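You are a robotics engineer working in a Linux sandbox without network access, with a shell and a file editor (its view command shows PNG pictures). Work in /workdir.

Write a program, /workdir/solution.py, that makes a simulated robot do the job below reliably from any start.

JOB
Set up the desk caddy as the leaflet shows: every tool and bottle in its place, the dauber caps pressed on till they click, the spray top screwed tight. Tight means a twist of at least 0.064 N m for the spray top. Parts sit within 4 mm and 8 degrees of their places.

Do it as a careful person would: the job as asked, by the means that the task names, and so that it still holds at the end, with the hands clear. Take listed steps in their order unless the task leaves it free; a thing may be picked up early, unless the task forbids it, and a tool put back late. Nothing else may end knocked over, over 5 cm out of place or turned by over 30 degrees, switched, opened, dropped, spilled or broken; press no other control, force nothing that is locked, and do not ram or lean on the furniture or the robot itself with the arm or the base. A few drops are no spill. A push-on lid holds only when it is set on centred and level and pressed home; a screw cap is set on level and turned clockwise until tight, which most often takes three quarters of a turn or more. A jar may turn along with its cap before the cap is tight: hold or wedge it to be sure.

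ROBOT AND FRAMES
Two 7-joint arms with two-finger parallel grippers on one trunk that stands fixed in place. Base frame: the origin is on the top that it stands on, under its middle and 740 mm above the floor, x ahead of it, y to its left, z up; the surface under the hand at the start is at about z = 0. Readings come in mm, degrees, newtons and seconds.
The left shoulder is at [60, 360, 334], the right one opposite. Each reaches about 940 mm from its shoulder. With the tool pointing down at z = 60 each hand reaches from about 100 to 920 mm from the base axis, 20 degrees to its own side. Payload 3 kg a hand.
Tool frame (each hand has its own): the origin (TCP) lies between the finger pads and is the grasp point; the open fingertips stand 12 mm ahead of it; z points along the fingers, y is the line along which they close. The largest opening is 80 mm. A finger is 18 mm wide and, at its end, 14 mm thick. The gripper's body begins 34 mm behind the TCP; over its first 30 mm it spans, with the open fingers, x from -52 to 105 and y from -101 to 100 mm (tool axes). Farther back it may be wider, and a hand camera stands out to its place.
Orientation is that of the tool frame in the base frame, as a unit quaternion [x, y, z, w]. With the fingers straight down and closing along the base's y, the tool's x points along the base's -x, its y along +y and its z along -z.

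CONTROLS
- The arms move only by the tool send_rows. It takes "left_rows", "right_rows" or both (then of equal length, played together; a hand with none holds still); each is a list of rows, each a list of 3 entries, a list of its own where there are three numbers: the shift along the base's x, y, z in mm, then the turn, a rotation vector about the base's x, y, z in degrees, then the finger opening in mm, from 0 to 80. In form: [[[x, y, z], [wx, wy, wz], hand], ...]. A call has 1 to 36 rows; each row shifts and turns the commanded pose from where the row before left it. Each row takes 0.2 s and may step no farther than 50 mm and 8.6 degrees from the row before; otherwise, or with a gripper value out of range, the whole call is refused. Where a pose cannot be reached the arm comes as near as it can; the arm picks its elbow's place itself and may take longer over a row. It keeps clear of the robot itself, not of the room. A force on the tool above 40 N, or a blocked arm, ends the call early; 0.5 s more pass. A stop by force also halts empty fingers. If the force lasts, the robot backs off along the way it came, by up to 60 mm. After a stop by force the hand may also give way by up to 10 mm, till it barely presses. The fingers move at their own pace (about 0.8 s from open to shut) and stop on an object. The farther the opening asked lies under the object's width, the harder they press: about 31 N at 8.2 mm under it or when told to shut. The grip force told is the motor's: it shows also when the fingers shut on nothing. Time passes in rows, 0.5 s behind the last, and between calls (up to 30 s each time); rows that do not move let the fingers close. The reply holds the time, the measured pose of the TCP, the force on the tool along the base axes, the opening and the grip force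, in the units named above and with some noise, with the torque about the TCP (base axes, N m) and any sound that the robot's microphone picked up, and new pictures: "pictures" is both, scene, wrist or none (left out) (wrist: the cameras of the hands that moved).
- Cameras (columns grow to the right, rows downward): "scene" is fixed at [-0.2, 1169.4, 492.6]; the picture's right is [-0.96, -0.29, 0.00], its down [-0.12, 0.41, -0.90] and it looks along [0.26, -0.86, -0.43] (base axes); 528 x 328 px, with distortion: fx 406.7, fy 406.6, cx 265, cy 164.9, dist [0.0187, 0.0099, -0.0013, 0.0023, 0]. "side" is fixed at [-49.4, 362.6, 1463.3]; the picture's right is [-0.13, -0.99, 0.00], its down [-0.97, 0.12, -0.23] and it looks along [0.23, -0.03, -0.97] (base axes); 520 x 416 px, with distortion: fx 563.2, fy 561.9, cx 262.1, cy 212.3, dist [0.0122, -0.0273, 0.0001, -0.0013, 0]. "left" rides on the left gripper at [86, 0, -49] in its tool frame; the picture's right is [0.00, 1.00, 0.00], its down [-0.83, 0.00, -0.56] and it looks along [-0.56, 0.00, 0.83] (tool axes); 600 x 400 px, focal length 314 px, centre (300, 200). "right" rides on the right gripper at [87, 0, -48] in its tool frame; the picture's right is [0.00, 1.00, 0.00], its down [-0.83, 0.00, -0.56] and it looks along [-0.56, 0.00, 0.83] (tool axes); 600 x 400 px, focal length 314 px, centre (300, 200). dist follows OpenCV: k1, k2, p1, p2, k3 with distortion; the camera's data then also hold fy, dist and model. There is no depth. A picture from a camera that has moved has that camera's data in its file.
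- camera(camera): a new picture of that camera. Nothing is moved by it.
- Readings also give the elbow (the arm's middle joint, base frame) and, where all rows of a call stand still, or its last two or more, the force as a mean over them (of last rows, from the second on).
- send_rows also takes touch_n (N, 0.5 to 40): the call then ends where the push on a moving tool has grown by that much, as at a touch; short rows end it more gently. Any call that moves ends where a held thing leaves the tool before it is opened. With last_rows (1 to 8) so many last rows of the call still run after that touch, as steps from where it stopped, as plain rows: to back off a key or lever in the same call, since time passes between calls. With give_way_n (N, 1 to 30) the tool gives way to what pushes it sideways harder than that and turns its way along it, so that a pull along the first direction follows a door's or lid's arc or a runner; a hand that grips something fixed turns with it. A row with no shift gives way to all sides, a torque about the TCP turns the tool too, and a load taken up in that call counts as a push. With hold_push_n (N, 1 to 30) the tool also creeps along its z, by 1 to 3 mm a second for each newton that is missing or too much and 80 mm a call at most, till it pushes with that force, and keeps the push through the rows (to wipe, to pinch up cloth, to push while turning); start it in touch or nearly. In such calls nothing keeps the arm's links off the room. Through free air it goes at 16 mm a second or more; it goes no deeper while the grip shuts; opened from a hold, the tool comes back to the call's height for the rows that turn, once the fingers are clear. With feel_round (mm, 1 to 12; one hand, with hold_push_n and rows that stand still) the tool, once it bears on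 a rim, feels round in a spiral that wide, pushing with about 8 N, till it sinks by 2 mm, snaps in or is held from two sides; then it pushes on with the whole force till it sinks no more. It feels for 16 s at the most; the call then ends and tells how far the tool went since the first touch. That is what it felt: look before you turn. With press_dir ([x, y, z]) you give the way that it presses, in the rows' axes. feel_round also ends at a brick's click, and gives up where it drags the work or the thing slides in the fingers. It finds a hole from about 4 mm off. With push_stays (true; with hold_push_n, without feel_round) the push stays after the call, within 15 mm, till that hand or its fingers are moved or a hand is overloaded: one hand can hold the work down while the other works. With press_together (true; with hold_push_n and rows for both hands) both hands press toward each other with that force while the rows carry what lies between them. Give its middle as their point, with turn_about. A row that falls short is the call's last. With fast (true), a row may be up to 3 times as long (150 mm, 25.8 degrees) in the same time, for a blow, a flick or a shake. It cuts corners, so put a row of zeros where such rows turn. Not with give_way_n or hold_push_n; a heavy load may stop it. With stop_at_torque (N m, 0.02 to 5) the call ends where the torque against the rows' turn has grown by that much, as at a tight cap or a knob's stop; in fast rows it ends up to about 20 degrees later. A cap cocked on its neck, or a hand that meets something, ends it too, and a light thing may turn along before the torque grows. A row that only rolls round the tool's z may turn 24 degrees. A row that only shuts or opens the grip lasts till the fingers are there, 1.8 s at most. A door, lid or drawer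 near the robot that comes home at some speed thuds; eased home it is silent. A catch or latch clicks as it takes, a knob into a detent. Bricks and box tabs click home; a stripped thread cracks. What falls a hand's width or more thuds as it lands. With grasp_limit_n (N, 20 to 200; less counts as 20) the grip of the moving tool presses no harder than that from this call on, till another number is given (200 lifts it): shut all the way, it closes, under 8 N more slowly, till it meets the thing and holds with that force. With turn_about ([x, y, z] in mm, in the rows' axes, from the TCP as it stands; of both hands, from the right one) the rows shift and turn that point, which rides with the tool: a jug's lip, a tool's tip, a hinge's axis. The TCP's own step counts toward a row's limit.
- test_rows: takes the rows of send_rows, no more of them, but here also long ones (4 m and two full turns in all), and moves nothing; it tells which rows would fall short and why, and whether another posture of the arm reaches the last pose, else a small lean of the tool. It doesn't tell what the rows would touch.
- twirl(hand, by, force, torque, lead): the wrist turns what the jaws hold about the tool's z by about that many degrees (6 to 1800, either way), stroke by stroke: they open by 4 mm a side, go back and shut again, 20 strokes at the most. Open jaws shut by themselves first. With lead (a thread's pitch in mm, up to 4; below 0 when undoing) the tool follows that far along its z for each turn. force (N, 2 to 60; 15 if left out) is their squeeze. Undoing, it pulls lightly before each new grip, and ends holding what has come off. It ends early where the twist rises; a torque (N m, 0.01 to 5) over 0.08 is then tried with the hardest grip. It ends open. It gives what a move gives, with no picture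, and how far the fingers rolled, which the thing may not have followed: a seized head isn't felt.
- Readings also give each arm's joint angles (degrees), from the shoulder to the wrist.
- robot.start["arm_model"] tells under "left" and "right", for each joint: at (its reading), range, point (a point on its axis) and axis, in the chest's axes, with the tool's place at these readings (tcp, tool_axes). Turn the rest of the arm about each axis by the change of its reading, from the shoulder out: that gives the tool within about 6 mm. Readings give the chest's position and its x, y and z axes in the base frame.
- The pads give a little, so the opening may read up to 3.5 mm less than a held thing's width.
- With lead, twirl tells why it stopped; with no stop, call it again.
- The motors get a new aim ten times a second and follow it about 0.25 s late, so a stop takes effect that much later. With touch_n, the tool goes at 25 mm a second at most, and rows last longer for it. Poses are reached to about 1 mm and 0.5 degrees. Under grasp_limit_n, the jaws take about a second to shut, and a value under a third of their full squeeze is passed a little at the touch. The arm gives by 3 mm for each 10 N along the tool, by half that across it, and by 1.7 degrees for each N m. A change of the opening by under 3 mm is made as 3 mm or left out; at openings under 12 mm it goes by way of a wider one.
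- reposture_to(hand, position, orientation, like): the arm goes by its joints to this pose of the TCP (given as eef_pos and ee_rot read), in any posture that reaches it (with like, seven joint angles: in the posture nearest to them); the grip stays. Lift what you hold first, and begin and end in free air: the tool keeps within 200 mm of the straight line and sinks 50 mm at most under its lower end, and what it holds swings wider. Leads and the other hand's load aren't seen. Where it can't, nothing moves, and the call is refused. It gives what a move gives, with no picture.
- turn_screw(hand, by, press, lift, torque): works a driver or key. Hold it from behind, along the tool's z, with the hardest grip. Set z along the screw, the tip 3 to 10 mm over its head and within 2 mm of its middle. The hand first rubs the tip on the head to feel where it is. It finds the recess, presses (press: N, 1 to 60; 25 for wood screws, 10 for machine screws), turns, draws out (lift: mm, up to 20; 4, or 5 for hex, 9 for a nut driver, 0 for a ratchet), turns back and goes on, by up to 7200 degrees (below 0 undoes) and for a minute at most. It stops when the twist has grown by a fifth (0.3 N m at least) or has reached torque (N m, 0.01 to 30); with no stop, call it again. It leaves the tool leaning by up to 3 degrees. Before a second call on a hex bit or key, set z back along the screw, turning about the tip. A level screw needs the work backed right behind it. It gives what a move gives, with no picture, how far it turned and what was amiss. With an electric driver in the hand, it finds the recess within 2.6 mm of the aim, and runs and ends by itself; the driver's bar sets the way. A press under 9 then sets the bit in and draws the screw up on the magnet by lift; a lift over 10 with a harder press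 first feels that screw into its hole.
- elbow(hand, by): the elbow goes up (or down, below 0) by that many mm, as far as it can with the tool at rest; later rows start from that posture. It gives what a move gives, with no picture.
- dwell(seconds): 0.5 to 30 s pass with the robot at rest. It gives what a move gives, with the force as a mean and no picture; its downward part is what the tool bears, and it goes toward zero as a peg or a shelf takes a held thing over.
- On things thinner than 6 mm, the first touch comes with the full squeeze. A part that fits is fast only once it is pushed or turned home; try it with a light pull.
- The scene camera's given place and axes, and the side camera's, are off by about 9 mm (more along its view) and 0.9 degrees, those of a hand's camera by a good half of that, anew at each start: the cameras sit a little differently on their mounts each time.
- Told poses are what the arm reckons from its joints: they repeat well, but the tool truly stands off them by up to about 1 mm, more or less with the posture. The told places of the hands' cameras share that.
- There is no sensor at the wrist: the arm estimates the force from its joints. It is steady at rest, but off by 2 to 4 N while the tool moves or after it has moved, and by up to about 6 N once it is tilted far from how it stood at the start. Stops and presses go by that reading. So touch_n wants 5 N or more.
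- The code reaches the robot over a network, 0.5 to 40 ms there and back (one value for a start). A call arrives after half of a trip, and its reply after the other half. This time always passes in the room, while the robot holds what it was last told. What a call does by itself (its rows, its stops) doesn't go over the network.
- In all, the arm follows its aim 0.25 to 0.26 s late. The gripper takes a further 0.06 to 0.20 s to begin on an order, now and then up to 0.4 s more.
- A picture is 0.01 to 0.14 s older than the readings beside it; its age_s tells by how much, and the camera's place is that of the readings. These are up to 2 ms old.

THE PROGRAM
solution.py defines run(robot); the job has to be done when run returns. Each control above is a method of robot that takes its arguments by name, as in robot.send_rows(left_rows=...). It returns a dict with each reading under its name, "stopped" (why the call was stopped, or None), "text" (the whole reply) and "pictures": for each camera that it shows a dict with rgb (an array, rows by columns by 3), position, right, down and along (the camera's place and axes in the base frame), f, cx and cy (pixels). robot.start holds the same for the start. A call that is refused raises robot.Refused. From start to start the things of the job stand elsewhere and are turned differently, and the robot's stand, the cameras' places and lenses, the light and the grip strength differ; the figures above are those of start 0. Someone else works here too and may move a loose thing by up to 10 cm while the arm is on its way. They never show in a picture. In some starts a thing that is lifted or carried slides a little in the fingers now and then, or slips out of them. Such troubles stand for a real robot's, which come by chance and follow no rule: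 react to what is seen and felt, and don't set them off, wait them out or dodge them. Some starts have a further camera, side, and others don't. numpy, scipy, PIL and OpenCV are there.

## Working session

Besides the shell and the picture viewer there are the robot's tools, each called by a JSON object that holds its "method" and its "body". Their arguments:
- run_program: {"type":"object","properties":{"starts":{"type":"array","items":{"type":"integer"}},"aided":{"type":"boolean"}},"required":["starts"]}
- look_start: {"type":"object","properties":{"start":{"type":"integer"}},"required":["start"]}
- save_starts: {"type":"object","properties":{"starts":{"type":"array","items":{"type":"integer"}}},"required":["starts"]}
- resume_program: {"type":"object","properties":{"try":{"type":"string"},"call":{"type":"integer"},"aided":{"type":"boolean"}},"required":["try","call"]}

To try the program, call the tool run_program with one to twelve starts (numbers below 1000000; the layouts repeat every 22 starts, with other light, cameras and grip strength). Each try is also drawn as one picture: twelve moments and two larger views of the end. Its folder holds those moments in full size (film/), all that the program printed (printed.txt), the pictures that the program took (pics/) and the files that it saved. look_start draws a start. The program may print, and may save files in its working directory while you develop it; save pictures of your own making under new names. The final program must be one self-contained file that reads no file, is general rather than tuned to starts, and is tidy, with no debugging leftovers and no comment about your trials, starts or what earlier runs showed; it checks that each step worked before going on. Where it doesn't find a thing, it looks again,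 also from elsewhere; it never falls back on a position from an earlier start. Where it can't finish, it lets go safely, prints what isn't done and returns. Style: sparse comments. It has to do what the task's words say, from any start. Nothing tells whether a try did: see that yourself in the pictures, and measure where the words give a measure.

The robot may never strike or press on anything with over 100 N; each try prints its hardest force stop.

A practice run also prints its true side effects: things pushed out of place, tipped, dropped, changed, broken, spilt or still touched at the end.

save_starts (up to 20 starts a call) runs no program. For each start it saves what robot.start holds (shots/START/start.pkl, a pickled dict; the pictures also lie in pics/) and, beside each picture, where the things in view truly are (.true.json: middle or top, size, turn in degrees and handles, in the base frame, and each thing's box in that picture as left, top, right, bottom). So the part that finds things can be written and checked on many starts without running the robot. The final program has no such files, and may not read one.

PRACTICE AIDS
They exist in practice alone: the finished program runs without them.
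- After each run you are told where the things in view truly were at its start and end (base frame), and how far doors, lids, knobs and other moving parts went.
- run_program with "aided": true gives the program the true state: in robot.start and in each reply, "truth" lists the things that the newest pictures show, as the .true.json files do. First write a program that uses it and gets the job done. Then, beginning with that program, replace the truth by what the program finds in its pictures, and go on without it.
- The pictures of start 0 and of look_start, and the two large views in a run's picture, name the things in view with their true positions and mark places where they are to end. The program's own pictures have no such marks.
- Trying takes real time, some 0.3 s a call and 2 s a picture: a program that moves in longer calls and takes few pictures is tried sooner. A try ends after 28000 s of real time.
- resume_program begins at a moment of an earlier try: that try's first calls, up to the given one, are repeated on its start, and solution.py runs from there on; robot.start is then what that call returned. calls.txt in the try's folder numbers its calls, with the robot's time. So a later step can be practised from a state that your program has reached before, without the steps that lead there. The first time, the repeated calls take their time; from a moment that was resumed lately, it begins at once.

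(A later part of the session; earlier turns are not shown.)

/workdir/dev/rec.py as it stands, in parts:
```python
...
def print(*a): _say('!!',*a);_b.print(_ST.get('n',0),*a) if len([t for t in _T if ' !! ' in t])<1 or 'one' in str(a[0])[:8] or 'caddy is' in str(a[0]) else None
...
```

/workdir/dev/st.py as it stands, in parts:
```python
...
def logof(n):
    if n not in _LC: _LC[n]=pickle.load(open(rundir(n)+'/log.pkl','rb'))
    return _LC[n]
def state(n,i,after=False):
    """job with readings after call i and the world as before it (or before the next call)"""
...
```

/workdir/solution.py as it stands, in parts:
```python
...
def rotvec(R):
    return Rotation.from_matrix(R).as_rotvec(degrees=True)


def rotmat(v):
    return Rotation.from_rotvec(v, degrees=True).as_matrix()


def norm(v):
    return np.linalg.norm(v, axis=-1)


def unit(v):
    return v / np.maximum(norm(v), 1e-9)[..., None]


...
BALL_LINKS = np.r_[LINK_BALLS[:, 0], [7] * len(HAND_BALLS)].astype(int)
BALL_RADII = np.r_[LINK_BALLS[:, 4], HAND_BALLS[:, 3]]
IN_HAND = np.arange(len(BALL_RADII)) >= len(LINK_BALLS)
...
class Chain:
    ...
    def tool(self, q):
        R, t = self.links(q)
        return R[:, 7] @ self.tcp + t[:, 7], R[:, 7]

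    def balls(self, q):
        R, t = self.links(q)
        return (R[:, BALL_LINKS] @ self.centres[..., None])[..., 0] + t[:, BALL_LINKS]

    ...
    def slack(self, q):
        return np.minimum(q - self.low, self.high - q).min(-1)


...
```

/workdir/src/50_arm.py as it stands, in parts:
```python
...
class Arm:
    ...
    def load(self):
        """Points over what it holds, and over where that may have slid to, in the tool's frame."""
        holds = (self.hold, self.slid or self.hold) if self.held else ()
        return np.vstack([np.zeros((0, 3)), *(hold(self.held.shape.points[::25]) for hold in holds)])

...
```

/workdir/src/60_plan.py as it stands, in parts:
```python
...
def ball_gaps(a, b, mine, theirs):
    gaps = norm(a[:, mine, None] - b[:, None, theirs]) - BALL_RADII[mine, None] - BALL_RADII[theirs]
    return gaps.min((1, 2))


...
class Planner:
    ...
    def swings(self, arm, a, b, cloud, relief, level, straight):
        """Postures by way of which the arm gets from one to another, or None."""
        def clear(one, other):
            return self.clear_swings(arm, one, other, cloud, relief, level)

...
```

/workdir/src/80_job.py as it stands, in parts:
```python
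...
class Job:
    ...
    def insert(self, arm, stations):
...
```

```bash
cd /workdir && cat src/20_shapes.py | sed -n 95,266p
```

```text
        quad = quad[strip]
        area = norm(np.cross(d - a, c - b)) / (2 * wide * tall)
        return (low[strip] + v[:, None] * (high - low)[strip], self.normals.reshape(-1, 3)[quad],
                self.colours.ravel()[quad], area[quad])

    def edges(self, step, rng):
        """Points along the mesh's edges, with their direction and the normals and colours on both sides."""
        V, N, C = self.corners, self.normals, self.colours
        middle = (V[:-1] + V[1:] + np.roll(V[:-1] + V[1:], -1, 1)) / 4
        rings = V[1:-1], np.roll(V, -1, 1)[1:-1], N[:-1], N[1:], middle[1:] - middle[:-1]
        seams = V[:-1], V[1:], np.roll(N, 1, 1), N, middle - np.roll(middle, 1, 1)
        a, b, n1, n2, across = (np.vstack([p.reshape(-1, 3), q.reshape(-1, 3)]) for p, q in zip(rings, seams))
        c1, c2 = np.r_[C[:-1].ravel(), C.ravel()], np.r_[C[1:].ravel(), C.ravel()]
        bulging = ((n2 - n1) * across).sum(1) > 1e-6
        k, share = spread_along((norm(b - a) / step + rng.random(len(a))).astype(int) * (bulging | (c1 != c2)))
        return a[k] + share[:, None] * (b - a)[k], unit(b - a)[k], n1[k], n2[k], c1[k], c2[k], bulging[k]


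def hole(x, y, rows, **shape):
    return Part(rows, at=Pose((x, y, 0)), hollow=True, **shape)


def block(half_x, half_y, low, high, colour, x=0.0, y=0.0, **shape):
    return Part([(half_x, low, colour), (half_x, high, colour)], half_y, at=Pose((x, y, 0)), **shape)


class Shape:
    """A thing's form and colours. rests: the tilts about its x at which it can stand or lie."""

    def __init__(self, *parts, rests=(0,), order=0, grain=None):
        rng = np.random.default_rng(0)
        self.parts, self.rests, self.order = parts, rests, order
        self.corners = np.vstack([part.corners.reshape(-1, 3) for part in parts])
        self.size = np.ptp(self.corners, axis=0)
        self.grain = grain or float(np.clip(np.sort(self.size)[1] / 5, 3, 14))
        self.height = self.corners[:, 2].max()
        self.centre = UP * self.height / 2
        self.reach = norm(self.corners - self.centre).max()
        P, N, C, area = (np.concatenate(v) for v in zip(*(part.faces(1.6) for part in parts)))
        bare = ~self.holds(P + 0.3 * N) & self.holds(P - 0.3 * N, 0.2)
        self.points = P[bare]
        k = rng.choice(len(P), 400, p=area * bare / (area * bare).sum())
        self.skin = P[k], N[k], C[k]
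        self.colour = np.bincount(C[k], 1.05 + N[k, 2]).argmax()
        step = np.clip(self.reach / 40, 1.5, 5)
        edges = [np.concatenate(v) for v in zip(*(part.edges(step, rng) for part in parts))]
        P, _, n1, n2, c1, c2, bulging = edges
        out = unit(n1 + n2)
        bare = ~self.holds(P + 0.6 * out) & self.holds(P - 0.6 * out, 0.3)
        self.edges = [v[bare & ~np.isin(c1, RAGGED) & ~np.isin(c2, RAGGED)] for v in edges]
        halo = P + out * np.clip(self.reach / 15, 3, 8)
        share = bare * bulging * ~self.holds(halo, 2) * (0.3 + norm(n1 - n2))
        k = rng.choice(len(P), 400, p=share / share.sum())
        self.halo = halo[k], n1[k], n2[k], c1[k]

    def holds(self, points, margin=0.0):
        solid = np.any([part.holds(points, margin) for part in self.parts if not part.hollow], 0)
        return solid & ~np.any([part.holds(points, -margin) for part in self.parts if part.hollow], 0)

    def resting(self, tilt, floor=0.0):
        """Its pose at that tilt on a level floor, with its centre over the origin."""
        R = rx(tilt)
        return Pose((*-(R @ self.centre)[:2], floor - (self.corners @ R[2]).min()), R)


def dauber_shape(body):
    return Shape(Part([(15, 0, "glaze"), (17, 2, "glaze"), (17, 8, body), (17, 53.6, "glaze"), (17, 57, body),
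                       (17, 63, body), (13.2, 65, body), (13.2, 71.5, body), (12, 72, "slate"), (11.5, 74, "slate"),
                       (8.4, 78, "slate")]), rests=(0, 90))


def rod(start, end, radius, colour):
    along = np.subtract(end, start)
    return Part([(radius, 0, colour), (radius, norm(along), colour)], at=Pose(start, aligned(UP, unit(along))))


def well(x, y, radius):
    return hole(x, y, [(radius, FLOOR, "shade"), (radius, 29, "blue")])


def slot(x, y, half_x, half_y):
    return hole(x, y, [(half_x, FLOOR, "shade"), (half_x, 29, "blue")], depth=half_y)


# The leaflet's plan of the caddy: x runs towards the bottles, y to the back.
FLOOR = 6.0
WELLS = {"black dauber": (16, 42, 17.9), "teal dauber": (66, 42, 17.9), "pink dauber": (116, 42, 17.9),
         "spritz bottle": (16, -40, 17.9), "mister": (66, -40, 11.9), "scrubber": (116, -40, 16.4),
         "dome brush": (-108, -43, 20), "cup": (-91, 36, 30)}
SLOTS = {"divider": (-20, 0, 1.7, 55.4), "ruler": (-52, -60, 11.4, 1.8), "creaser": (-52, -24, 9.3, 2.8)}
CUP_HOLES = {"glue pen": (7.55, -13.05, 6.4), "detail brush": (-15.05, 0, 5.6), "mop brush": (7.55, 13.05, 7.1)}
HANDLE = Shape(*(rod(a, b, 3.6, "rose") for a, b in pairwise(
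    [(-28, 0, 67), (-43, 0, 67), (-49, 0, 61), (-49, 0, 44), (-43, 0, 38), (-28, 0, 37)])))

SHAPES = {
    "caddy": Shape(block(145.9, 77.9, 0, 29.7, "blue", corner=8),
                   *(well(*w) for w in WELLS.values()), *(slot(*s) for s in SLOTS.values()), order=1),
    "leaflet": Shape(Part([(210, 0, "any"), (210, 300, "any")], 1), rests=(-30,), order=1),
    "pedestal": Shape(Part([(72, 0, "white"), (70, 100, "white"), (60, 145, "white"), (62, 400, "white")]),
                      block(80, 94, 0, 22, "white", -75), block(75, 72, 0, 100, "white", -75)),
    "mast": Shape(Part([(50, 0, "black"), (50, 50, "black"), (40, 50, "black"), (40, 90, "black")]),
                  block(68, 27, 88, 107, "black", 3), rod((-20, 0, 100), (-190, 0, 800), 24, "black")),
    "holder": Shape(block(68.5, 19.5, 0, 20, "wood", corner=4), order=2),
    "rack": Shape(*(block(108, 5, 0, 14, "wood", y=y) for y in (-45, 45)),
                  *(block(5, 45, 0, 6, "wood", x=x) for x in (-93, 93)),
                  *(block(2, 6, 14, 20, "wood", x + dx, y) for x in (-88, 0, 90) for dx in (-12, 12) for y in (-45, 45)),
                  order=2),
    "divider": Shape(Part([(54.8, 0, "card"), (54.8, 25, "card"), (69, 25, "card"), (72, 27, "card"), (72, 70, "card"),
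                           (69, 77, "card"), (62, 80, "card")], 1.5, rim="ply"), rests=(0, 90), order=2),
    "black dauber": dauber_shape("black"),
    "teal dauber": dauber_shape("teal"),
    "pink dauber": dauber_shape("pink"),
    "cap": Shape(Part([(16, 0, "frost"), (16.1, 17.6, "white"), (14.2, 19, "white")]), rests=(0, 90)),
    "spritz bottle": Shape(Part([(14.8, 0, "navy"), (16.8, 2, "navy"), (16.8, 54, "navy"), (15.2, 60.8, "navy"),
                                 (7.2, 67, "navy"), (7.1, 78.7, "navy")]), rests=(0, 90)),
    "mister": Shape(Part([(9.3, 0, "glaze"), (11, 2, "glaze"), (11, 8, "lilac"), (11, 56, "glaze"), (11, 61, "lilac"),
                          (11, 79, "lilac"), (8.3, 82, "lilac")]), rests=(0, 90)),
    "scrubber": Shape(Part([(13.8, 0, "pale"), (15.6, 2, "pale"), (15.6, 43, "red"), (17, 52, "red"), (15, 59, "red"),
                            (8, 62, "red")]), rests=(0, 90)),
    "spray top": Shape(Part([(11.2, 0, "black"), (11.2, 14.6, "black"), (9.5, 16, "black"), (7.3, 16, "black"),
                             (6.7, 33, "black"), (5.5, 34, "black")]), rests=(105, 0)),
    "dome brush": Shape(Part([(17.8, 0, "tan"), (18, 23, "mirror"), (22.3, 23, "mirror"), (26.1, 29, "mirror"),
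                              (25.3, 40, "steel"), (22.8, 46, "steel"), (17, 52, "steel"), (9, 56, "steel"),
                              (2, 57, "steel")]), rests=(0, 72)),
    "cup": Shape(Part([(26, 0, "rose"), (28.5, 3, "rose"), (29.3, 7.5, "glaze"), (29.4, 26.7, "rose"),
                       (28.7, 70, "rose"), (27.5, 78.3, "rose")]),
                 hole(0, 0, [(25.7, 70, "white"), (25.8, 70, "rose"), (25.8, 78.2, "rose")]),
                 *(hole(x, y, [(r, 6, "bore"), (r, 70, "white")]) for x, y, r in CUP_HOLES.values()),
                 *HANDLE.parts, rests=(0, 90, -90), order=1),
    "glue pen": Shape(Part([(3, 0, "mint"), (5.6, 3, "mint"), (5.6, 86, "white"), (5.6, 120, "white"),
                            (4, 122, "white")]), rests=(90,)),
    "detail brush": Shape(Part([(3, 0, "denim"), (4.8, 3, "denim"), (4.6, 110, "chrome"), (3.5, 130, "hair"),
                                (1, 145, "hair")]), rests=(90,)),
    "mop brush": Shape(Part([(4, 0, "black"), (6, 3, "black"), (6, 112.7, "chrome"), (6.5, 130, "hair"), (11.5, 150, "hair"),
                             (8, 164, "hair")]), rests=(90,)),
    "ruler": Shape(Part([(9, 0, "cream"), (11, 2, "cream"), (11, 148, "cream"), (9, 150, "cream")], 1.5),
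                   rests=(90,), order=2),
    "creaser": Shape(Part([(7, 0, "ivory"), (9, 2, "ivory"), (9, 100, "ivory"), (6, 116, "ivory"), (1, 130, "ivory")], 2.5),
                     rests=(90,), order=2),
}

# How things lie on their stands before the job.
STANDS = {
    "rack": {name: Pose((x, -65, z), rx(-90)) for name, x, z in (
        ("mop brush", 91, 20), ("ruler", 46, 15.5), ("glue pen", 1, 19.6), ("creaser", -42, 16.5),
        ("detail brush", -87, 18.8))},
    "holder": {"divider": Pose((0, 0, 4))},
}
LOADED = {stand: Shape(*SHAPES[stand].parts, *(part.placed(pose) for name, pose in load.items()
                                               for part in SHAPES[name].parts), order=1, grain=6)
          for stand, load in STANDS.items()}

# Where everything belongs, in the leaflet's order, and how deep it goes in there.
Seat = namedtuple("Seat", "host place depth")
DAUBERS = ("black dauber", "teal dauber", "pink dauber")
CAPS = ("first cap", "second cap", "third cap")


def in_caddy(*names):
    return {name: Seat("caddy", flat_pose(*{**WELLS, **SLOTS}[name][:2], FLOOR, 90 * (name == "divider")), 24)
            for name in names}


SEATS = {
    **in_caddy("divider", *DAUBERS),
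    **{cap: Seat(dauber, Pose((0, 0, 65.5)), 13) for cap, dauber in zip(CAPS, DAUBERS)},
    **in_caddy("spritz bottle", "mister", "scrubber"),
    "spray top": Seat("spritz bottle", Pose((0, 0, 73.5)), 6),
    **in_caddy("dome brush", "cup"),
    **{name: Seat("cup", Pose((x, y, 6)), 72) for name, (x, y, _) in CUP_HOLES.items()},
    **in_caddy("creaser", "ruler"),
}
```

```bash
cd /workdir && cat src/10_kin.py | sed -n 95,207p; cat > dev/t_refu.py <<'E'
import sys; sys.path.insert(0,'/workdir/dev')
from st import *
np.set_printoptions(suppress=True,precision=0,linewidth=200)
for run in sorted(glob.glob('/workdir/runs/'+sys.argv[1]+'*')):
    n=run.split('/')[-1]
    L=logof(n);rd={};seen=set();ok=0
    for i,r in enumerate(L):
        if 'refused' in r and r['call'][0]=='reposture_to' and i>60:
            k=r['call'][1];h=k['hand'];q=np.array(rd[h+'_joint angles']);p=np.array(rd[h+'_eef_pos'])
            key=(h,tuple((p/30).round()))
            if key in seen: continue
            seen.add(key)
            print(n[-3:],i,h,r['refused'][:22],p,q,'->',np.array(k['position']),np.array(k['like']),r['world']['arms'][h][2])
        rd.update(r)
    _LC=None
    import st; st._LC.clear()
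E
OMP_NUM_THREADS=1 python dev/t_refu.py 034
```

```text
    def tilt(self):
        return np.degrees(np.arccos(np.clip(self.R[2, 2], -1, 1)))


def flat_pose(x, y, z=0.0, yaw=0.0):
    return Pose((x, y, z), rz(yaw))


def tool_axes(yaw, lean=0.0):
    """Fingers down, camera looking towards yaw; a positive lean moves the wrist that way."""
    return rz(yaw) @ ry(lean) @ DOWN


def twist(R):
    """The part of a rotation that goes about z, in degrees."""
    return np.degrees(np.arctan2(R[..., 1, 0] - R[..., 0, 1], R[..., 0, 0] + R[..., 1, 1]))


def steps_between(a, b, mm=45.0, degrees=8.0):
    return max(1, int(np.ceil(max(norm(b.p - a.p) / mm, norm(rotvec(b.R @ a.R.T)) / degrees))))


# ---------------------------------------------------------------- arm model

# link, centre with all joints at zero (from the shoulder), radius
LINK_BALLS = np.array([
    (0, 0, 0, -290, 85), (0, -85, 0, -290, 85), (0, 0, 0, -210, 65), (1, 0, 0, -140, 62),
    (1, 0, -35, -70, 62), (1, 0, -68, 0, 65), (2, 0, 68, 0, 65), (2, 0, 35, 70, 62), (2, 0, 0, 140, 60),
    (3, 0, 0, 215, 58), (3, 40, 30, 275, 56), (3, 82, 55, 316, 58), (4, 82, -55, 316, 58),
    (4, 35, -30, 365, 56), (4, 0, 0, 420, 58), (5, 0, 0, 475, 56), (5, 0, 50, 535, 42), (5, 0, 80, 590, 34),
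    (5, 0, 85, 645, 36), (5, 0, 78, 700, 52), (6, 0, 0, 700, 54), (6, -50, 0, 690, 48), (6, -88, 0, 680, 48),
    (7, -88, 0, 745, 46), (7, -88, 0, 780, 46)], float)
# centre in the tool's frame, radius
HAND_BALLS = np.array([(0, 0, -10, 28), (0, 70, -70, 40), (0, -70, -70, 40), (0, 25, -70, 40), (0, -25, -70, 40),
                       (90, 0, -66, 28), (50, 0, -80, 24), (-35, 0, -64, 24)], float)
BALL_LINKS = np.r_[LINK_BALLS[:, 0], [7] * len(HAND_BALLS)].astype(int)
BALL_RADII = np.r_[LINK_BALLS[:, 4], HAND_BALLS[:, 3]]
IN_HAND = np.arange(len(BALL_RADII)) >= len(LINK_BALLS)
# first guesses for a posture: the elbow's swivel and the forearm's roll
SEEDS = [(0, 0), (55, -70), (-55, 70), (55, 140), (-55, -140), (90, 0), (-90, 0), (90, -140), (-90, 140)]


class Chain:
    """Kinematics of one arm; every method takes a batch of postures."""

    def __init__(self, model, chest):
        point, axis = np.array(model["point"], float), unit(np.array(model["axis"], float))
        tcp = np.array(model["tcp"], float)
        for j, angle in enumerate(model["at"]):
            R, c = turn(axis[j], -angle), point[j].copy()
            point[j:], axis[j:], tcp = (point[j:] - c) @ R.T + c, axis[j:] @ R.T, R @ (tcp - c) + c
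        self.point, self.axis, self.tcp = point + chest, np.round(axis), tcp + chest
        self.low, self.high = np.array(model["range"], float).T
        self.shoulder = self.point[0]
        self.centres = np.vstack([LINK_BALLS[:, 1:4] + self.shoulder, HAND_BALLS[:, :3] + self.tcp])

    def links(self, q):
        R, t = [np.tile(np.eye(3), (len(q), 1, 1))], [np.zeros((len(q), 3))]
        for j in range(7):
            pivot = R[-1] @ self.point[j] + t[-1]
            R.append(R[-1] @ turn(self.axis[j], q[:, j]))
            t.append(pivot - R[-1] @ self.point[j])
        return np.stack(R, 1), np.stack(t, 1)

    def tool(self, q):
        R, t = self.links(q)
        return R[:, 7] @ self.tcp + t[:, 7], R[:, 7]

    def balls(self, q):
        R, t = self.links(q)
        return (R[:, BALL_LINKS] @ self.centres[..., None])[..., 0] + t[:, BALL_LINKS]

    def solve(self, q, p, R, rounds):
        """Least-motion steps to the poses, as the robot's own controller makes them."""
        for _ in range(rounds):
            Rs, ts = self.links(q)
            tcp = Rs[:, 7] @ self.tcp + ts[:, 7]
            axes = np.einsum("nkij,kj->nki", Rs[:, :7], self.axis)
            pivots = np.einsum("nkij,kj->nki", Rs[:, :7], self.point) + ts[:, :7]
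            J = np.concatenate([np.cross(axes, tcp[:, None] - pivots) / 1000, axes], 2)
            miss = np.c_[(p - tcp) / 1000, np.radians(rotvec(R @ Rs[:, 7].transpose(0, 2, 1)))]
            gain = np.linalg.solve(J.transpose(0, 2, 1) @ J + 2e-4 * np.eye(6), miss[..., None])
            step = np.degrees(J @ gain)[..., 0]
            q = np.clip(q + step / np.maximum(1, abs(step).max(1) / 20)[:, None], self.low, self.high)
        tcp, axes = self.tool(q)
        return q, (norm(p - tcp) < 1.5) & (norm(rotvec(R @ axes.transpose(0, 2, 1))) < 0.7)

    def postures(self, p, R):
        """Several postures for each pose, shaped (poses, seeds, 7), and which of them reach it."""
        swivel, flip = np.tile(SEEDS, (len(p), 1)).T
        p, R, sense = np.repeat(p, len(SEEDS), 0), np.repeat(R, len(SEEDS), 0), self.axis[0, 2]
        wrist = p - 150 * R[:, :, 2] - self.shoulder
        bearing = np.degrees(np.arctan2(wrist[:, 1], wrist[:, 0]))
        far, flipped = np.clip((norm(wrist) - 300) / 500, 0, 1), flip != 0
        q = np.c_[sense * bearing - 0.8 * swivel, -15 + 70 * far + 25 * flipped, swivel, 160 - 100 * far - 8 * flipped,
                  flip, (35 + 35 * far) * ~flipped, 0 * far]
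        roll = sense * twist(self.tool(q)[1].transpose(0, 2, 1) @ R)
        middle = (self.low[6] + self.high[6]) / 2
        q[:, 6] = middle + wrap(roll - middle)
        q, ok = self.solve(q, p, R, 16)
        return q.reshape(-1, len(SEEDS), 7), ok.reshape(-1, len(SEEDS))

    def hops(self, a, b):
        """The way by the joints from a to b, cut at (pose, posture) into pieces that keep near a straight line."""
        q = np.linspace(a, b, 9)
        p, R = self.tool(q)
        if norm(p - np.linspace(p[0], p[-1], 9)).max() < 170 and p[:, 2].min() > p[[0, -1], 2].min() - 35:
            return [(Pose(p[-1], R[-1]), b)]
        return self.hops(a, q[4]) + self.hops(q[4], b)

    def slack(self, q):
        return np.minimum(q - self.low, self.high - q).min(-1)
276 176 left it found no way there; [355. 565. 170.] [-111.   11.   88.  144.  143.  -26.  -84.] -> [574. 327. 345.] [-26. -15.  24. 137.  43.  44. -36.] pink dauber
276 179 left it found no way there; [518. 680. 420.] [-147.   13.  128.  123.  114.  -24.  -60.] -> [615. 648. 393.] [-101.   -8.   77.  127.   68.    9.  -82.] pink dauber
276 661 left it found no way there; [-304.  570.  380.] [-146.  -24.   -4.  136.   -2.   68.    2.] -> [204. 755. 380.] [-70. -24.  -0. 137.  -0.  68.  -0.] None
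276 664 left it found no way there; [204. 755. 380.] [-99. -27.  26. 136.  12.  69. -11.] -> [204. 755. 380.] [-70. -24.  -0. 137.  -0.  68.  -0.] None
277 170 right it found no way there; [ 372. -138.  240.] [ -7. -23.  63. 152. 143. -11. -41.] -> [361. -59. 240.] [ 45. -13.   0. 148.   0.  45. -90.] second cap
278 77 left it found no way there; [-304.  570.  379.] [-145.  -24.   -4.  136.   -2.   68.    2.] -> [204. 755. 380.] [-70. -24.   0. 136.   0.  68.   0.] None
278 85 left it found no way there; [202. 552. 239.] [-106.    1.   22.  149.   33.  105.   17.] -> [430. 527. 240.] [ -32.   -2.    2.  133.   13.   76. -159.] None
278 266 left it found no way there; [622. 429. 329.] [-11.  -7.   2. 138. -54.  17.   8.] -> [357. 613. 170.] [   6.    7.  -62.  143. -132.  -25.  -22.] dome brush
278 270 left it found no way there; [590. 632. 417.] [-18.  -9. -15. 132. -69.   5.  -5.] -> [357. 613. 170.] [   6.    8.  -62.  143. -132.  -25.   23.] dome brush
278 274 left it found no way there; [471. 770. 226.] [-76.  11.  38. 140.  40.  -9. -48.] -> [357. 613. 170.] [-118.   16.   81.  139.  155.  -21.  -92.] dome brush
278 277 left it found no way there; [471. 771. 420.] [-73. -14.  28. 133.  24.  23. -28.] -> [365. 849. 299.] [-89.   3.  43. 136.  74. -12. -81.] dome brush
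278 284 left it found no way there; [477. 852. 496.] [-86.  -6.  41. 121.  64.   7. -48.] -> [357. 613. 170.] [-118.   16.   81.  139.  155.  -21.  -62.] dome brush
278 391 left it found no way there; [211. 630. 240.] [-104.  -34.   36.  158. -146.  -24.  -16.] -> [437. 683. 278.] [ -83.  -14.   52.  147.  -83.   39. -105.] mop brush
278 394 left it found no way there; [285. 761. 420.] [-115.  -31.   40.  130. -143.  -28.  -13.] -> [541. 711. 560.] [-89. -24.  53. 122. -76.  35. -79.] mop brush
278 397 left it found no way there; [285. 762. 420.] [-115.  -31.   40.  130. -143.  -28.  -13.] -> [491. 805. 613.] [-94. -18.  48. 115. -90.  36. -97.] mop brush
280 171 right it found no way there; [253.  13. 240.] [ 117.  -19.  -72.  148. -134.  -10.   72.] -> [198.  76. 240.] [ 72.  -8.  -0. 143.  -0.  45.  35.] first cap
280 225 right it found no way there; [269. -85. 220.] [ 28.  -1.  39. 139. -27.  84.  81.] -> [100.  62. 420.] [-32.  42. 131. 129. -30.  83.  59.] third cap
280 228 right it found no way there; [269. -85. 420.] [ 26. -20.  39. 125. -21. 106.  60.] -> [121. 115. 286.] [-25.  12. 113. 129. -21.  66. -43.] third cap
280 503 left it found no way there; [ 32. -49. 519.] [ 84. -35.   8. 128.   4.  73. -18.] -> [212.  41. 420.] [ 93.  -9.   3. 135. -57. 119. -44.] None
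281 81 left it found no way there; [-304.  570.  380.] [-146.  -24.   -4.  136.   -2.   68.    2.] -> [204. 755. 380.] [-70. -24.   0. 136.   0.  68.  -0.] None
281 209 left it found no way there; [216.  76. 171.] [ 10.  -7.  78. 157. 128. -22.  80.] -> [182. -54. 190.] [-44.  19. 107. 153.  46.  31. -56.] third cap
281 212 left it found no way there; [216.  77. 420.] [ 52. -52.  30. 156. 146. -23.  58.] -> [ 187. -113.  386.] [ 63. -20.   3. 138.  45.  53. -62.] third cap
281 228 left it found no way there; [326.   5. 467.] [ 44. -36.  21. 144. 130.  -6.  33.] -> [409. 184. 170.] [ -31.   12.   65.  136.  152.  -26. -154.] third cap
281 573 left it found no way there; [134. 666. 240.] [ -36.  -31.  -33.  158.  147.  -22. -161.] -> [500. 565. 296.] [-16. -14. -16. 147.  64.  38. -91.] mop brush
281 576 left it found no way there; [151. 735. 420.] [ -37.  -40.  -24.  141.  143.  -30. -160.] -> [474. 685. 559.] [ -25.  -29.  -15.  135.   76.   30. -111.] mop brush
281 579 left it found no way there; [151. 735. 420.] [ -37.  -40.  -24.  142.  143.  -30. -159.] -> [514. 638. 532.] [ -23.  -27.  -12.  135.   75.   33. -102.] mop brush
282 81 left it found no way there; [-304.  570.  380.] [-146.  -24.   -4.  137.   -2.   68.    2.] -> [204. 755. 380.] [-70. -24.   0. 137.   0.  68.   0.] None
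282 89 left it found no way there; [398. 445. 241.] [-146.  -40.  115.  115.   30.  127.  -14.] -> [139. 537. 240.] [-89.   0. -12. 154.  30. 109.  13.] None
282 263 left it found no way there; [546. 466. 210.] [ 41.  -3. -52. 145. -76.  27.  79.] -> [321. 439. 170.] [ 126.   19. -160.  165. -137.  -18.   51.] dome brush
282 373 left it found no way there; [265. 698. 171.] [ -26.  -13.  -36.  162. -146.   25. -201.] -> [349. 401. 300.] [  6.  -5.   1. 135. -19. 108. -17.] mop brush
282 530 left it found no way there; [394. 984. 386.] [-103.   73.  105.   65.  -81.  110.    1.] -> [433. 795. 296.] [-86.  24.  53. 101. -41.  89.   1.] None
283 209 left it found no way there; [-304.  570.  380.] [-146.  -24.   -4.  136.   -2.   68.    1.] -> [203. 755. 380.] [-70. -24.   0. 136.   0.  68.   0.] None
284 548 left it found no way there; [403. 504. 239.] [ -83.  -42.   63.  152. -143.  -14. -149.] -> [288. -38. 362.] [ 56. -29.   6. 155. -59.  26. -65.] mop brush
284 551 left it found no way there; [403. 503. 420.] [ -70.  -58.   37.  148. -146.  -23. -150.] -> [414.  98. 521.] [  28.  -44.   16.  151.  -82.   38. -103.] mop brush
284 558 left it found no way there; [478. 258. 324.] [ -30.  -33.   32.  153. -113.  -10. -125.] -> [288. -38. 420.] [ 61. -34.   3. 151. -50.  33. -76.] mop brush
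284 564 left it found no way there; [479. 258. 360.] [ -44.  -42.   41.  148. -113.  -23. -121.] -> [564. 187. 227.] [ -56.    3.   70.  144.  -50.    8. -139.] mop brush
285 240 right it found no way there; [ 285. -733.  360.] [  69.   24. -145.  136. -133.  -32. -108.] -> [ 517. -538.  357.] [ 113.   33. -135.  153.  -43.   10.  -82.] third cap
286 928 left it found no way there; [328. 187. 301.] [   3.  -23.   39.  142.   -8.   86. -188.] -> [276. 116. 202.] [ -37.   10.   91.  139.  -17.   84. -189.] mop brush
286 932 left it found no way there; [401. 191. 277.] [ -14.  -11.   54.  136.  -23.   82. -186.] -> [318.  94. 224.] [ -45.   17.   99.  136.  -25.   82. -188.] mop brush
287 136 left it found no way there; [329. 175. 170.] [ 140.    6. -134.  161. -109.  -28. -105.] -> [531. 585. 219.] [  33.    2.  -56.  140.  -50.   30. -157.] dome brush
287 641 left it found no way there; [-303.  570.  380.] [-146.  -24.   -4.  137.   -2.   68.    2.] -> [204. 755. 380.] [-70. -24.  -0. 136.  -0.  68.  -0.] None
287 1006 left it found no way there; [501. 760. 240.] [-54.  14.  13. 115.  -4.  52.  35.] -> [363. 593. 170.] [  14.    7.  -68.  144. -132.  -24.   23.] dome brush
287 1010 left it found no way there; [474. 775. 330.] [-24.   2. -12. 124. -55.  51.  18.] -> [363. 593. 170.] [  14.    7.  -68.  144. -132.  -24.   -7.] dome brush
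287 1014 left it found no way there; [514. 738. 316.] [ 20.  -2. -58. 131. -78.  29.   6.] -> [332. 438. 170.] [ 126.   17. -157.  163. -139.  -18.  -10.] dome brush
287 1018 left it found no way there; [490. 742. 274.] [-29.   2. -13. 133.  11.  27. -62.] -> [363. 594. 170.] [-120.   17.   87.  141.  151.  -21. -132.] dome brush
287 1025 left it found no way there; [288. 799. 219.] [-20.  -4. -41. 144. -51.  30. -99.] -> [362. 594. 170.] [  14.    7.  -69.  145. -131.  -24. -143.] dome brush
287 1029 left it found no way there; [367. 751. 264.] [  -2.  -14.  -47.  145.  -63.   35. -125.] -> [362. 594. 170.] [  14.    7.  -69.  145. -131.  -24. -143.] dome brush
287 1033 left it found no way there; [509. 711. 393.] [   2.  -16.  -42.  136.  -70.   20. -131.] -> [362. 594. 170.] [  14.    7.  -69.  145. -131.  -24. -143.] dome brush
287 1053 right it found no way there; [ 532. -124.  621.] [  3. -19.  15. 104.  20.  70.  32.] -> [462. 414. 360.] [36. 63. 35. 51. 73. 58. 51.] None
```

```bash
cd /workdir && cat > dev/t_refu2.py <<'E'
import sys; sys.path.insert(0,'/workdir/dev')
from st import *
import st
out=[]
for run in sorted(glob.glob('/workdir/runs/03[1-4]*')):
    n=run.split('/')[-1]
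    try: L=logof(n)
    except Exception: continue
    rd={}
    for i,r in enumerate(L):
        if i and r['call'][0]=='reposture_to':
            k=r['call'][1];h=k['hand'];o='left' if h=='right' else 'right'
            out.append(dict(n=n,i=i,h=h,ref='refused' in r,q=np.array(rd[h+'_joint angles']),p=np.array(rd[h+'_eef_pos']),qo=np.array(rd[o+'_joint angles']),like=np.array(k['like']),
              goal=np.array(k['position']),held=r['world'] and r['world']['arms'][h][2],end=None if 'refused' in r else np.array(r[h+'_joint angles']),t=r.get('clock',0)-rd['clock'],w=rd[h+'_width']))
        rd.update(r)
    st._LC.clear()
pickle.dump(out,open('/workdir/dev/swings.pkl','wb'));print(len(out),sum(o['ref'] for o in out))
E
OMP_NUM_THREADS=1 python dev/t_refu2.py
cat > dev/t_refu3.py <<'E'
import sys; sys.path.insert(0,'/workdir/dev')
from st import *
np.set_printoptions(suppress=True,precision=0,linewidth=200)
S=pickle.load(open('/workdir/dev/swings.pkl','rb'));j=state('034_start284',100);A={a.name:a for a in j.arms}
print(A['left'].chain.low,A['left'].chain.high)
seen=set()
fl=lambda q:abs(q[4])>100
from collections import Counter
C=Counter()
for s in S:
    key=(s['n'],tuple((s['q']/10).round()),tuple((s['like']/10).round()))
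    if key in seen: continue
    seen.add(key)
    C[(fl(s['q']),fl(s['like']),bool(s['held']),s['ref'])]+=1
    if s['end'] is not None and abs(s['end']-s['like']).max()>15: C['other end']+=1
for k in sorted(C,key=str): print(k,C[k])
seen=set()
for s in S:
    key=(s['n'],tuple((s['q']/10).round()),tuple((s['like']/10).round()))
    if key in seen or not (fl(s['q'])!=fl(s['like'])): continue
    seen.add(key)
    c=A[s['h']].chain;q=np.linspace(s['q'],s['like'],25);p,R=c.tool(q);b=c.balls(q)
    d=unit(p[-1]-p[0]);off=norm((p-p[0])-((p-p[0])@d)[:,None]*d).max()
    s['f']=(off,norm(p-np.linspace(p[0],p[-1],25)).max(),p[[0,-1],2].min()-p[:,2].min(),ball_gaps(b,b,BALL_LINKS>=5,BALL_LINKS<=2).min(),ball_gaps(b,b,IN_HAND,(BALL_LINKS<=4)).min(),np.degrees(np.arccos((R[:,2]@R[0,2]).clip(-1,1))).max(),np.degrees(np.arccos(R[0,2]@R[-1,2])),abs(s['q']-s['like']).max())
F=[s for s in S if 'f' in s]
for held in (0,1):
  for ref in (0,1):
    f=np.array([s['f'] for s in F if s['ref']==ref and bool(s['held'])==held]);print('held',held,'ref',ref,len(f));print(np.percentile(f,[0,10,50,90,100],axis=0))
E
OMP_NUM_THREADS=1 python dev/t_refu3.py
```

```text
2536 310
[-164.  -99. -164.    6. -164.  -33. -209.] [164.  99. 164. 174. 164. 179. 119.]
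(np.False_, np.False_, False, False) 1621
(np.False_, np.False_, False, True) 66
(np.False_, np.False_, True, False) 83
(np.False_, np.False_, True, True) 7
(np.False_, np.True_, False, False) 54
(np.False_, np.True_, True, False) 2
(np.False_, np.True_, True, True) 14
(np.True_, np.False_, False, False) 46
(np.True_, np.False_, True, False) 7
(np.True_, np.False_, True, True) 191
(np.True_, np.True_, False, False) 36
(np.True_, np.True_, True, False) 6
(np.True_, np.True_, True, True) 3
other end 15
held 0 ref 0 100
[[ 12.  12.   0.  45.  84.   4.   2.  18.]
 [ 18.  44.   0.  56. 117.   7.   7.  61.]
 [ 59.  67.   0.  76. 148.  17.  16.  73.]
 [130. 134.   8. 129. 208.  44.  44. 103.]
 [166. 169.  37. 155. 310.  82.  82. 139.]]
held 0 ref 1 0Traceback (most recent call last):
  File "/workdir/dev/t_refu3.py", line 28, in <module>
    f=np.array([s['f'] for s in F if s['ref']==ref and bool(s['held'])==held]);print('held',held,'ref',ref,len(f));print(np.percentile(f,[0,10,50,90,100],axis=0))
                                                                                                                         ~~~~~~~~~~~~~^^^^^^^^^^^^^^^^^^^^^^^^^^^
    return _quantile_unchecked(
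        a, q, axis, out, overwrite_input, method, keepdims, weights)
    return _ureduce(a,
                    func=_quantile_ureduce_func,
    ...<5 lines>...
                    overwrite_input=overwrite_input,
                    method=method)
    r = func(a, **kwargs)
    result = _quantile(arr,
                       quantiles=q,
    ...<2 lines>...
                       out=out,
                       weights=wgt)
    slices_having_nans = np.isnan(arr[-1, ...])
                                  ~~~^^^^^^^^^
IndexError: index -1 is out of bounds for axis 0 with size 0
```

```bash
cd /workdir && cat > dev/t_refu4.py <<'E'
import sys; sys.path.insert(0,'/workdir/dev')
from st import *
np.set_printoptions(suppress=True,precision=0,linewidth=200)
S=pickle.load(open('/workdir/dev/swings.pkl','rb'));j=state('034_start284',100);A={a.name:a for a in j.arms}
seen=set();F=[]
for s in S:
    key=(s['n'],tuple((s['q']/10).round()),tuple((s['like']/10).round()))
    if key in seen: continue
    seen.add(key)
    c=A[s['h']].chain;q=np.linspace(s['q'],s['like'],25);p,R=c.tool(q);b=c.balls(q)
    d=unit(p[-1]-p[0]+1e-6);off=norm((p-p[0])-((p-p[0])@d)[:,None]*d).max()
    # deviation of the orientation from the straight turn
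    sl=rotmat(np.linspace(0,1,25)[:,None]*rotvec(R[-1]@R[0].T))@R[0]
    tilt=np.degrees(np.arccos((R[:,2]@R[0,2]).clip(-1,1)))
    o=A['left' if s['h']=='right' else 'right'].chain.balls(s['qo'][None])
    s['f']=(off,p[[0,-1],2].min()-p[:,2].min(),ball_gaps(b,b,BALL_LINKS>=5,BALL_LINKS<=2).min(),ball_gaps(b,o,BALL_LINKS>=0,BALL_LINKS>=0).min(),tilt.max(),tilt[-1],norm(rotvec(R@sl.transpose(0,2,1))).max(),abs(s['q']-s['like']).max(),abs(s['q']-s['like'])[4],0 if s['end'] is None else abs(s['end']-s['like']).max())
    F.append(s)
print('off sink self other tiltmax tiltend dev dq dq5 enddiff')
for held in (0,1):
  for ref in (0,1):
    f=np.array([s['f'] for s in F if s['ref']==ref and bool(s['held'])==held]);print('held',held,'ref',ref,len(f));print(np.percentile(f,[0,10,50,90,100],axis=0))
for s in F:
    if s['held'] and not s['ref'] and (abs(s['q'][4])>100)!=(abs(s['like'][4])>100): print(s['n'],s['i'],s['held'],np.array(s['f']),s['q'],s['like'],s['end'])
print()
for s in F:
    if s['held'] and s['ref'] and (abs(s['q'][4])>100)==(abs(s['like'][4])>100): print(s['n'],s['i'],s['held'],np.array(s['f']),s['q'],s['like'])
E
OMP_NUM_THREADS=1 python dev/t_refu4.py
```

```text
off sink self other tiltmax tiltend dev dq dq5 enddiff
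held 0 ref 0 1757
[[  0.   0.  20.  10.   0.   0.   0.   5.   0.   0.]
 [ 10.   0. 101.  47.   0.   0.   0.  23.   1.   0.]
 [ 51.   0. 162. 365.  12.  12.   2.  60.  12.   1.]
 [117.   3. 204. 474.  45.  44.  14. 104.  60.   5.]
 [276. 245. 257. 542. 132. 132. 180. 300. 139.  54.]]
held 0 ref 1 66
[[  2.   0.  93. -22.   0.   0.   0.  25.   0.   0.]
 [ 21.   0. 153. -19.   0.   0.   0.  38.   2.   0.]
 [ 62.   0. 172.  -0.  20.  20.   4.  68.   8.   0.]
 [109.   4. 181.  24.  44.  44.  99. 108.  33.   0.]
 [143.  29. 225.  51. 112. 109. 180. 176.  61.   0.]]
held 1 ref 0 98
[[  3.   0.  57.  17.   1.   0.   1.  22.   1.   0.]
 [ 11.   0. 100.  37.   9.   8.   2.  33.  12.   0.]
 [ 26.   0. 155. 310.  39.  39.   6.  62.  30.   2.]
 [ 73.  26. 203. 485.  77.  77.  19. 128.  76.   6.]
 [131.  35. 231. 531. 115. 115. 180. 260. 112.  57.]]
held 1 ref 1 215
[[  7.   0.  49.  38.   7.   0.   1.  31.   0.   0.]
 [ 21.   0.  85. 185.  26.  22.   5.  61.  47.   0.]
 [ 74.   0. 148. 425.  51.  50.  15.  98.  81.   0.]
 [131.   6. 179. 482.  89.  85. 121. 138. 121.   0.]
 [168.  34. 190. 514. 110. 110. 180. 216. 166.   0.]]
034_start276 251 pink dauber [  4.   0. 175. 491.  26.  26.   1.  37.  32.   5.] [-146.   13.  128.  122.  114.  -24.  -60.] [-118.   -1.   91.  129.   82.   -6.  -56.] [-124.   -1.   96.  128.   84.   -7.  -57.]
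034_start278 287 dome brush [ 26.   0. 158. 498.  50.  50.   2.  44.  44.   3.] [-86.  -6.  41. 121.  64.   7. -48.] [-104.    8.   56.  135.  107.    7.  -49.] [-107.   10.   60.  135.  107.    6.  -50.]
034_start280 579 mop brush [ 40.  28. 144. 332.  40.  40.   2.  45.  37.   4.] [  90.   28.  -93.  144. -107.    6. -118.] [ 71.  -5. -48. 144. -70.  41. -95.] [ 67.  -4. -44. 144. -70.  40. -95.]
034_start282 266 dome brush [ 98.   3.  82. 496.  32.  32.   7.  91.  48.   6.] [ 43. -32. -41. 136. -61.  62.  54.] [  93.    6. -132.  163. -109.   -1.   24.] [  87.    6. -126.  162. -110.   -2.   26.]
034_start282 376 mop brush [ 60.   0. 111. 446. 115. 115.  15.  97.  88.   2.] [ -37.  -37.  -20.  158. -154.   38. -195.] [ -2. -18. -13. 140. -66.  92. -98.] [ -4. -18. -11. 140. -66.  91. -98.]
034_start282 512 ruler [ 23.   0. 165.  95.  12.  12.   6.  50.  38.   0.] [-46. -50.  81. 135. 102.  60.  60.] [  4.  -9.  48. 108.  64.  73.  60.] [  4.  -9.  48. 108.  64.  73.  60.]
034_start284 576 mop brush [ 18.   0. 135. 325.  43.  43.   3.  31.  20.   3.] [ -44.  -42.   41.  148. -113.  -23. -121.] [ -12.  -42.   27.  140.  -93.   -9. -104.] [ -12.  -42.   27.  140.  -91.   -8. -106.]
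034_start285 334 third cap [131.  35. 152. 437.  68.  68.  23. 108. 108.   1.] [  58.   30. -100.  119. -104.   16. -103.] [ 32. -15. -23. 141.   4.  74. -88.] [ 30. -15. -22. 140.   4.  74. -88.]
034_start287 196 dome brush [ 31.   0.  85. 415.  18.  18.   2.  63.  41.   3.] [ 140.    6. -134.  161. -109.  -28. -105.] [ 78.  -0. -97. 156. -68. -19. -90.] [ 74.  -2. -93. 156. -67. -18. -92.]

031_start226 174 first cap [ 25.   0. 176.  41.  20.   0. 180. 216.  13.   0.] [ 88.  10.   2. 130.  13.  51.  37.] [  63.   14.   -0.  120.   -0.   32. -180.]
034_start278 277 dome brush [ 26.   0. 162. 474.  11.  11.   7.  52.  50.   0.] [-73. -14.  28. 133.  24.  23. -28.] [-89.   3.  43. 136.  74. -12. -81.]
034_start280 225 third cap [109.  34. 156.  67.  49.  49.  15.  92.   3.   0.] [ 28.  -1.  39. 139. -27.  84.  81.] [-32.  42. 131. 129. -30.  83.  59.]
034_start280 228 third cap [ 74.  25. 178.  38.  57.  54.  12. 102.   0.   0.] [ 26. -20.  39. 125. -21. 106.  60.] [-25.  12. 113. 129. -21.  66. -43.]
034_start280 231 third cap [ 42.   1. 185. 117.  62.  58.  15. 125.   3.   0.] [ 26. -20.  39. 125. -21. 106.  60.] [ -4.  16.  76. 125. -18.  62. -65.]
034_start281 228 third cap [ 45.   0. 144. 259.  85.  80.  32. 187.  22.   0.] [ 44. -36.  21. 144. 130.  -6.  33.] [ -31.   12.   65.  136.  152.  -26. -154.]
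034_start281 231 third cap [  8.   0. 145. 258.  69.  69.   5.  87.   2.   0.] [ 44. -36.  21. 144. 130.  -7.  33.] [ 14. -14.  41. 141. 132.   3. -54.]
034_start281 591 mop brush [ 59.   0.  93. 439.  34.  34.  12.  84.  31.   0.] [ -37.  -40.  -24.  142.  143.  -30. -159.] [-61.  -2.  32. 154. 112.   2. -75.]
034_start286 928 mop brush [ 32.   3. 150. 263.  24.  24.   7.  53.   9.   0.] [   3.  -23.   39.  142.   -8.   86. -188.] [ -37.   10.   91.  139.  -17.   84. -189.]
034_start286 932 mop brush [ 33.  13. 163. 281.  25.  25.   5.  45.   2.   0.] [ -14.  -11.   54.  136.  -23.   82. -186.] [ -45.   17.   99.  136.  -25.   82. -188.]
```

```bash
cd /workdir && cat > dev/t_refu5.py <<'E'
import sys; sys.path.insert(0,'/workdir/dev')
from st import *
np.set_printoptions(suppress=True,precision=0,linewidth=200)
S=pickle.load(open('/workdir/dev/swings.pkl','rb'));j=state('034_start284',100);A={a.name:a for a in j.arms}
seen=set();F=[]
ang=lambda c:np.degrees(np.arccos(np.clip(c,-1,1)))
for s in S:
    key=(s['n'],tuple((s['q']/25).round()),tuple((s['like']/25).round()))
    if key in seen or not s['held']: continue
    seen.add(key)
    c=A[s['h']].chain;q=np.linspace(s['q'],s['like'],25);p,R=c.tool(q);b=c.balls(q)
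    sl=rotmat(np.linspace(0,1,25)[:,None]*rotvec(R[-1]@R[0].T))@R[0]
    ts,te=ang(R[:,2]@R[0,2]),ang(R[:,2]@R[-1,2]);zs,ze=ang(R[:,:,2]@R[0,:,2]),ang(R[:,:,2]@R[-1,:,2]);dn=ang(-R[:,2,2])
    u=unit(np.cross(R[0,2],R[-1,2]))
    f=dict(ell=(ts+te).max()-ts[-1],mn=np.minimum(ts,te).max(),over=ts.max()-ts[-1],zell=(zs+ze).max()-zs[-1],zmn=np.minimum(zs,ze).max(),dn=dn.max()-dn[[0,-1]].max(),dnl=dn[[0,-1]].min()-dn.min(),
      side=abs(90-ang(R[:,2]@u)).max(),sl=ang((R[:,2]*sl[:,2]).sum(1)).max(),slz=ang((R[:,:,2]*sl[:,:,2]).sum(1)).max(),dev=norm(rotvec(R@sl.transpose(0,2,1))).max(),tilt=ts[-1],
      tcp=min((norm(b[:,k]-p)-BALL_RADII[k]).min() for k in np.flatnonzero(BALL_LINKS<=5)),z=p[:,2].min(),slack=c.slack(q).min(),q6=q[:,5].min(),dq=abs(q[0]-q[-1]).max(),dq7=abs(q[0]-q[-1])[6],dq6=abs(q[0]-q[-1])[5],dq5=abs(q[0]-q[-1])[4],dq3=abs(q[0]-q[-1])[2],
      rot=norm(rotvec(R[-1]@R[0].T)),ty=abs(ang(R[:,2,1])-90).max()-abs(ang(R[[0,-1],2,1])-90).max())
    s['f']=f;F.append(s)
y=np.array([s['ref'] for s in F]);print(len(y),y.sum())
for k in F[0]['f']:
    x=np.array([s['f'][k] for s in F]);best=max((max(np.mean((x>t)==y),np.mean((x<t)==y)),t) for t in x)
    print(k,'%.2f %.1f'%best,np.percentile(x[~y],[0,10,50,90,100]),np.percentile(x[y],[0,10,50,90,100]))
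pickle.dump(F,open('/tmp/F.pkl','wb'))
E
OMP_NUM_THREADS=1 python dev/t_refu5.py
```

```text
300 202
ell 0.83 1.8 [ 0.  0.  1. 15. 69.] [ 1.  3. 12. 37. 68.]
mn 0.73 13.4 [ 1.  7. 20. 45. 58.] [ 6. 14. 30. 54. 73.]
over 0.67 22.0 [ 0.  0.  0.  0. 15.] [ 0.  0.  0.  6. 22.]
zell 0.84 1.9 [ 0.  0.  1.  7. 35.] [ 0.  1. 11. 38. 59.]
zmn 0.73 9.2 [ 1.  5. 16. 37. 55.] [ 5. 10. 22. 35. 54.]
dn 0.85 0.1 [ 0.  0.  0.  0. 11.] [ 0.  0.  3. 19. 31.]
dnl 0.75 1.5 [ 0.  0.  0.  7. 19.] [ 0.  0.  0.  0. 10.]
side 0.78 5.4 [ 0.  1.  5. 21. 52.] [ 1.  5. 17. 41. 67.]
sl 0.79 3.9 [ 1.  1.  5. 16. 67.] [ 1.  5. 14. 36. 92.]
slz 0.78 4.4 [ 0.  1.  4. 16. 69.] [ 1.  5. 15. 37. 55.]
dev 0.77 4.4 [  1.   2.   6.  19. 180.] [  1.   5.  15.  43. 180.]
tilt 0.70 17.9 [  0.   8.  39.  77. 115.] [  0.  21.  49.  86. 110.]
tcp 0.74 186.0 [163. 186. 186. 186. 186.] [186. 186. 186. 186. 186.]
z 0.70 229.6 [110. 170. 220. 379. 421.] [140. 170. 360. 421. 467.]
slack 0.80 28.6 [ 1.  8. 25. 50. 64.] [ 1.  1.  8. 26. 49.]
q6 0.93 -1.5 [-32. -11.  40.  75.  91.] [-32. -32. -25.  -7.  84.]
dq 0.79 50.1 [ 22.  33.  62. 128. 260.] [ 31.  61.  99. 139. 216.]
dq7 0.69 1.1 [  0.   2.  28. 128. 260.] [  0.   6.  29. 113. 216.]
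dq6 0.82 27.1 [ 0.  4. 25. 55. 85.] [ 0. 32. 56. 81. 98.]
dq5 0.85 41.3 [  1.  12.  30.  76. 112.] [  0.  47.  81. 121. 166.]
dq3 0.68 7.5 [  1.   5.  26.  63. 103.] [  0.  10.  36.  97. 141.]
rot 0.73 51.0 [ 11.  28.  61. 136. 165.] [ 17.  49.  86. 156. 180.]
ty 0.67 60.1 [ 0.  0.  0. 12. 46.] [ 0.  0.  5. 38. 60.]
```

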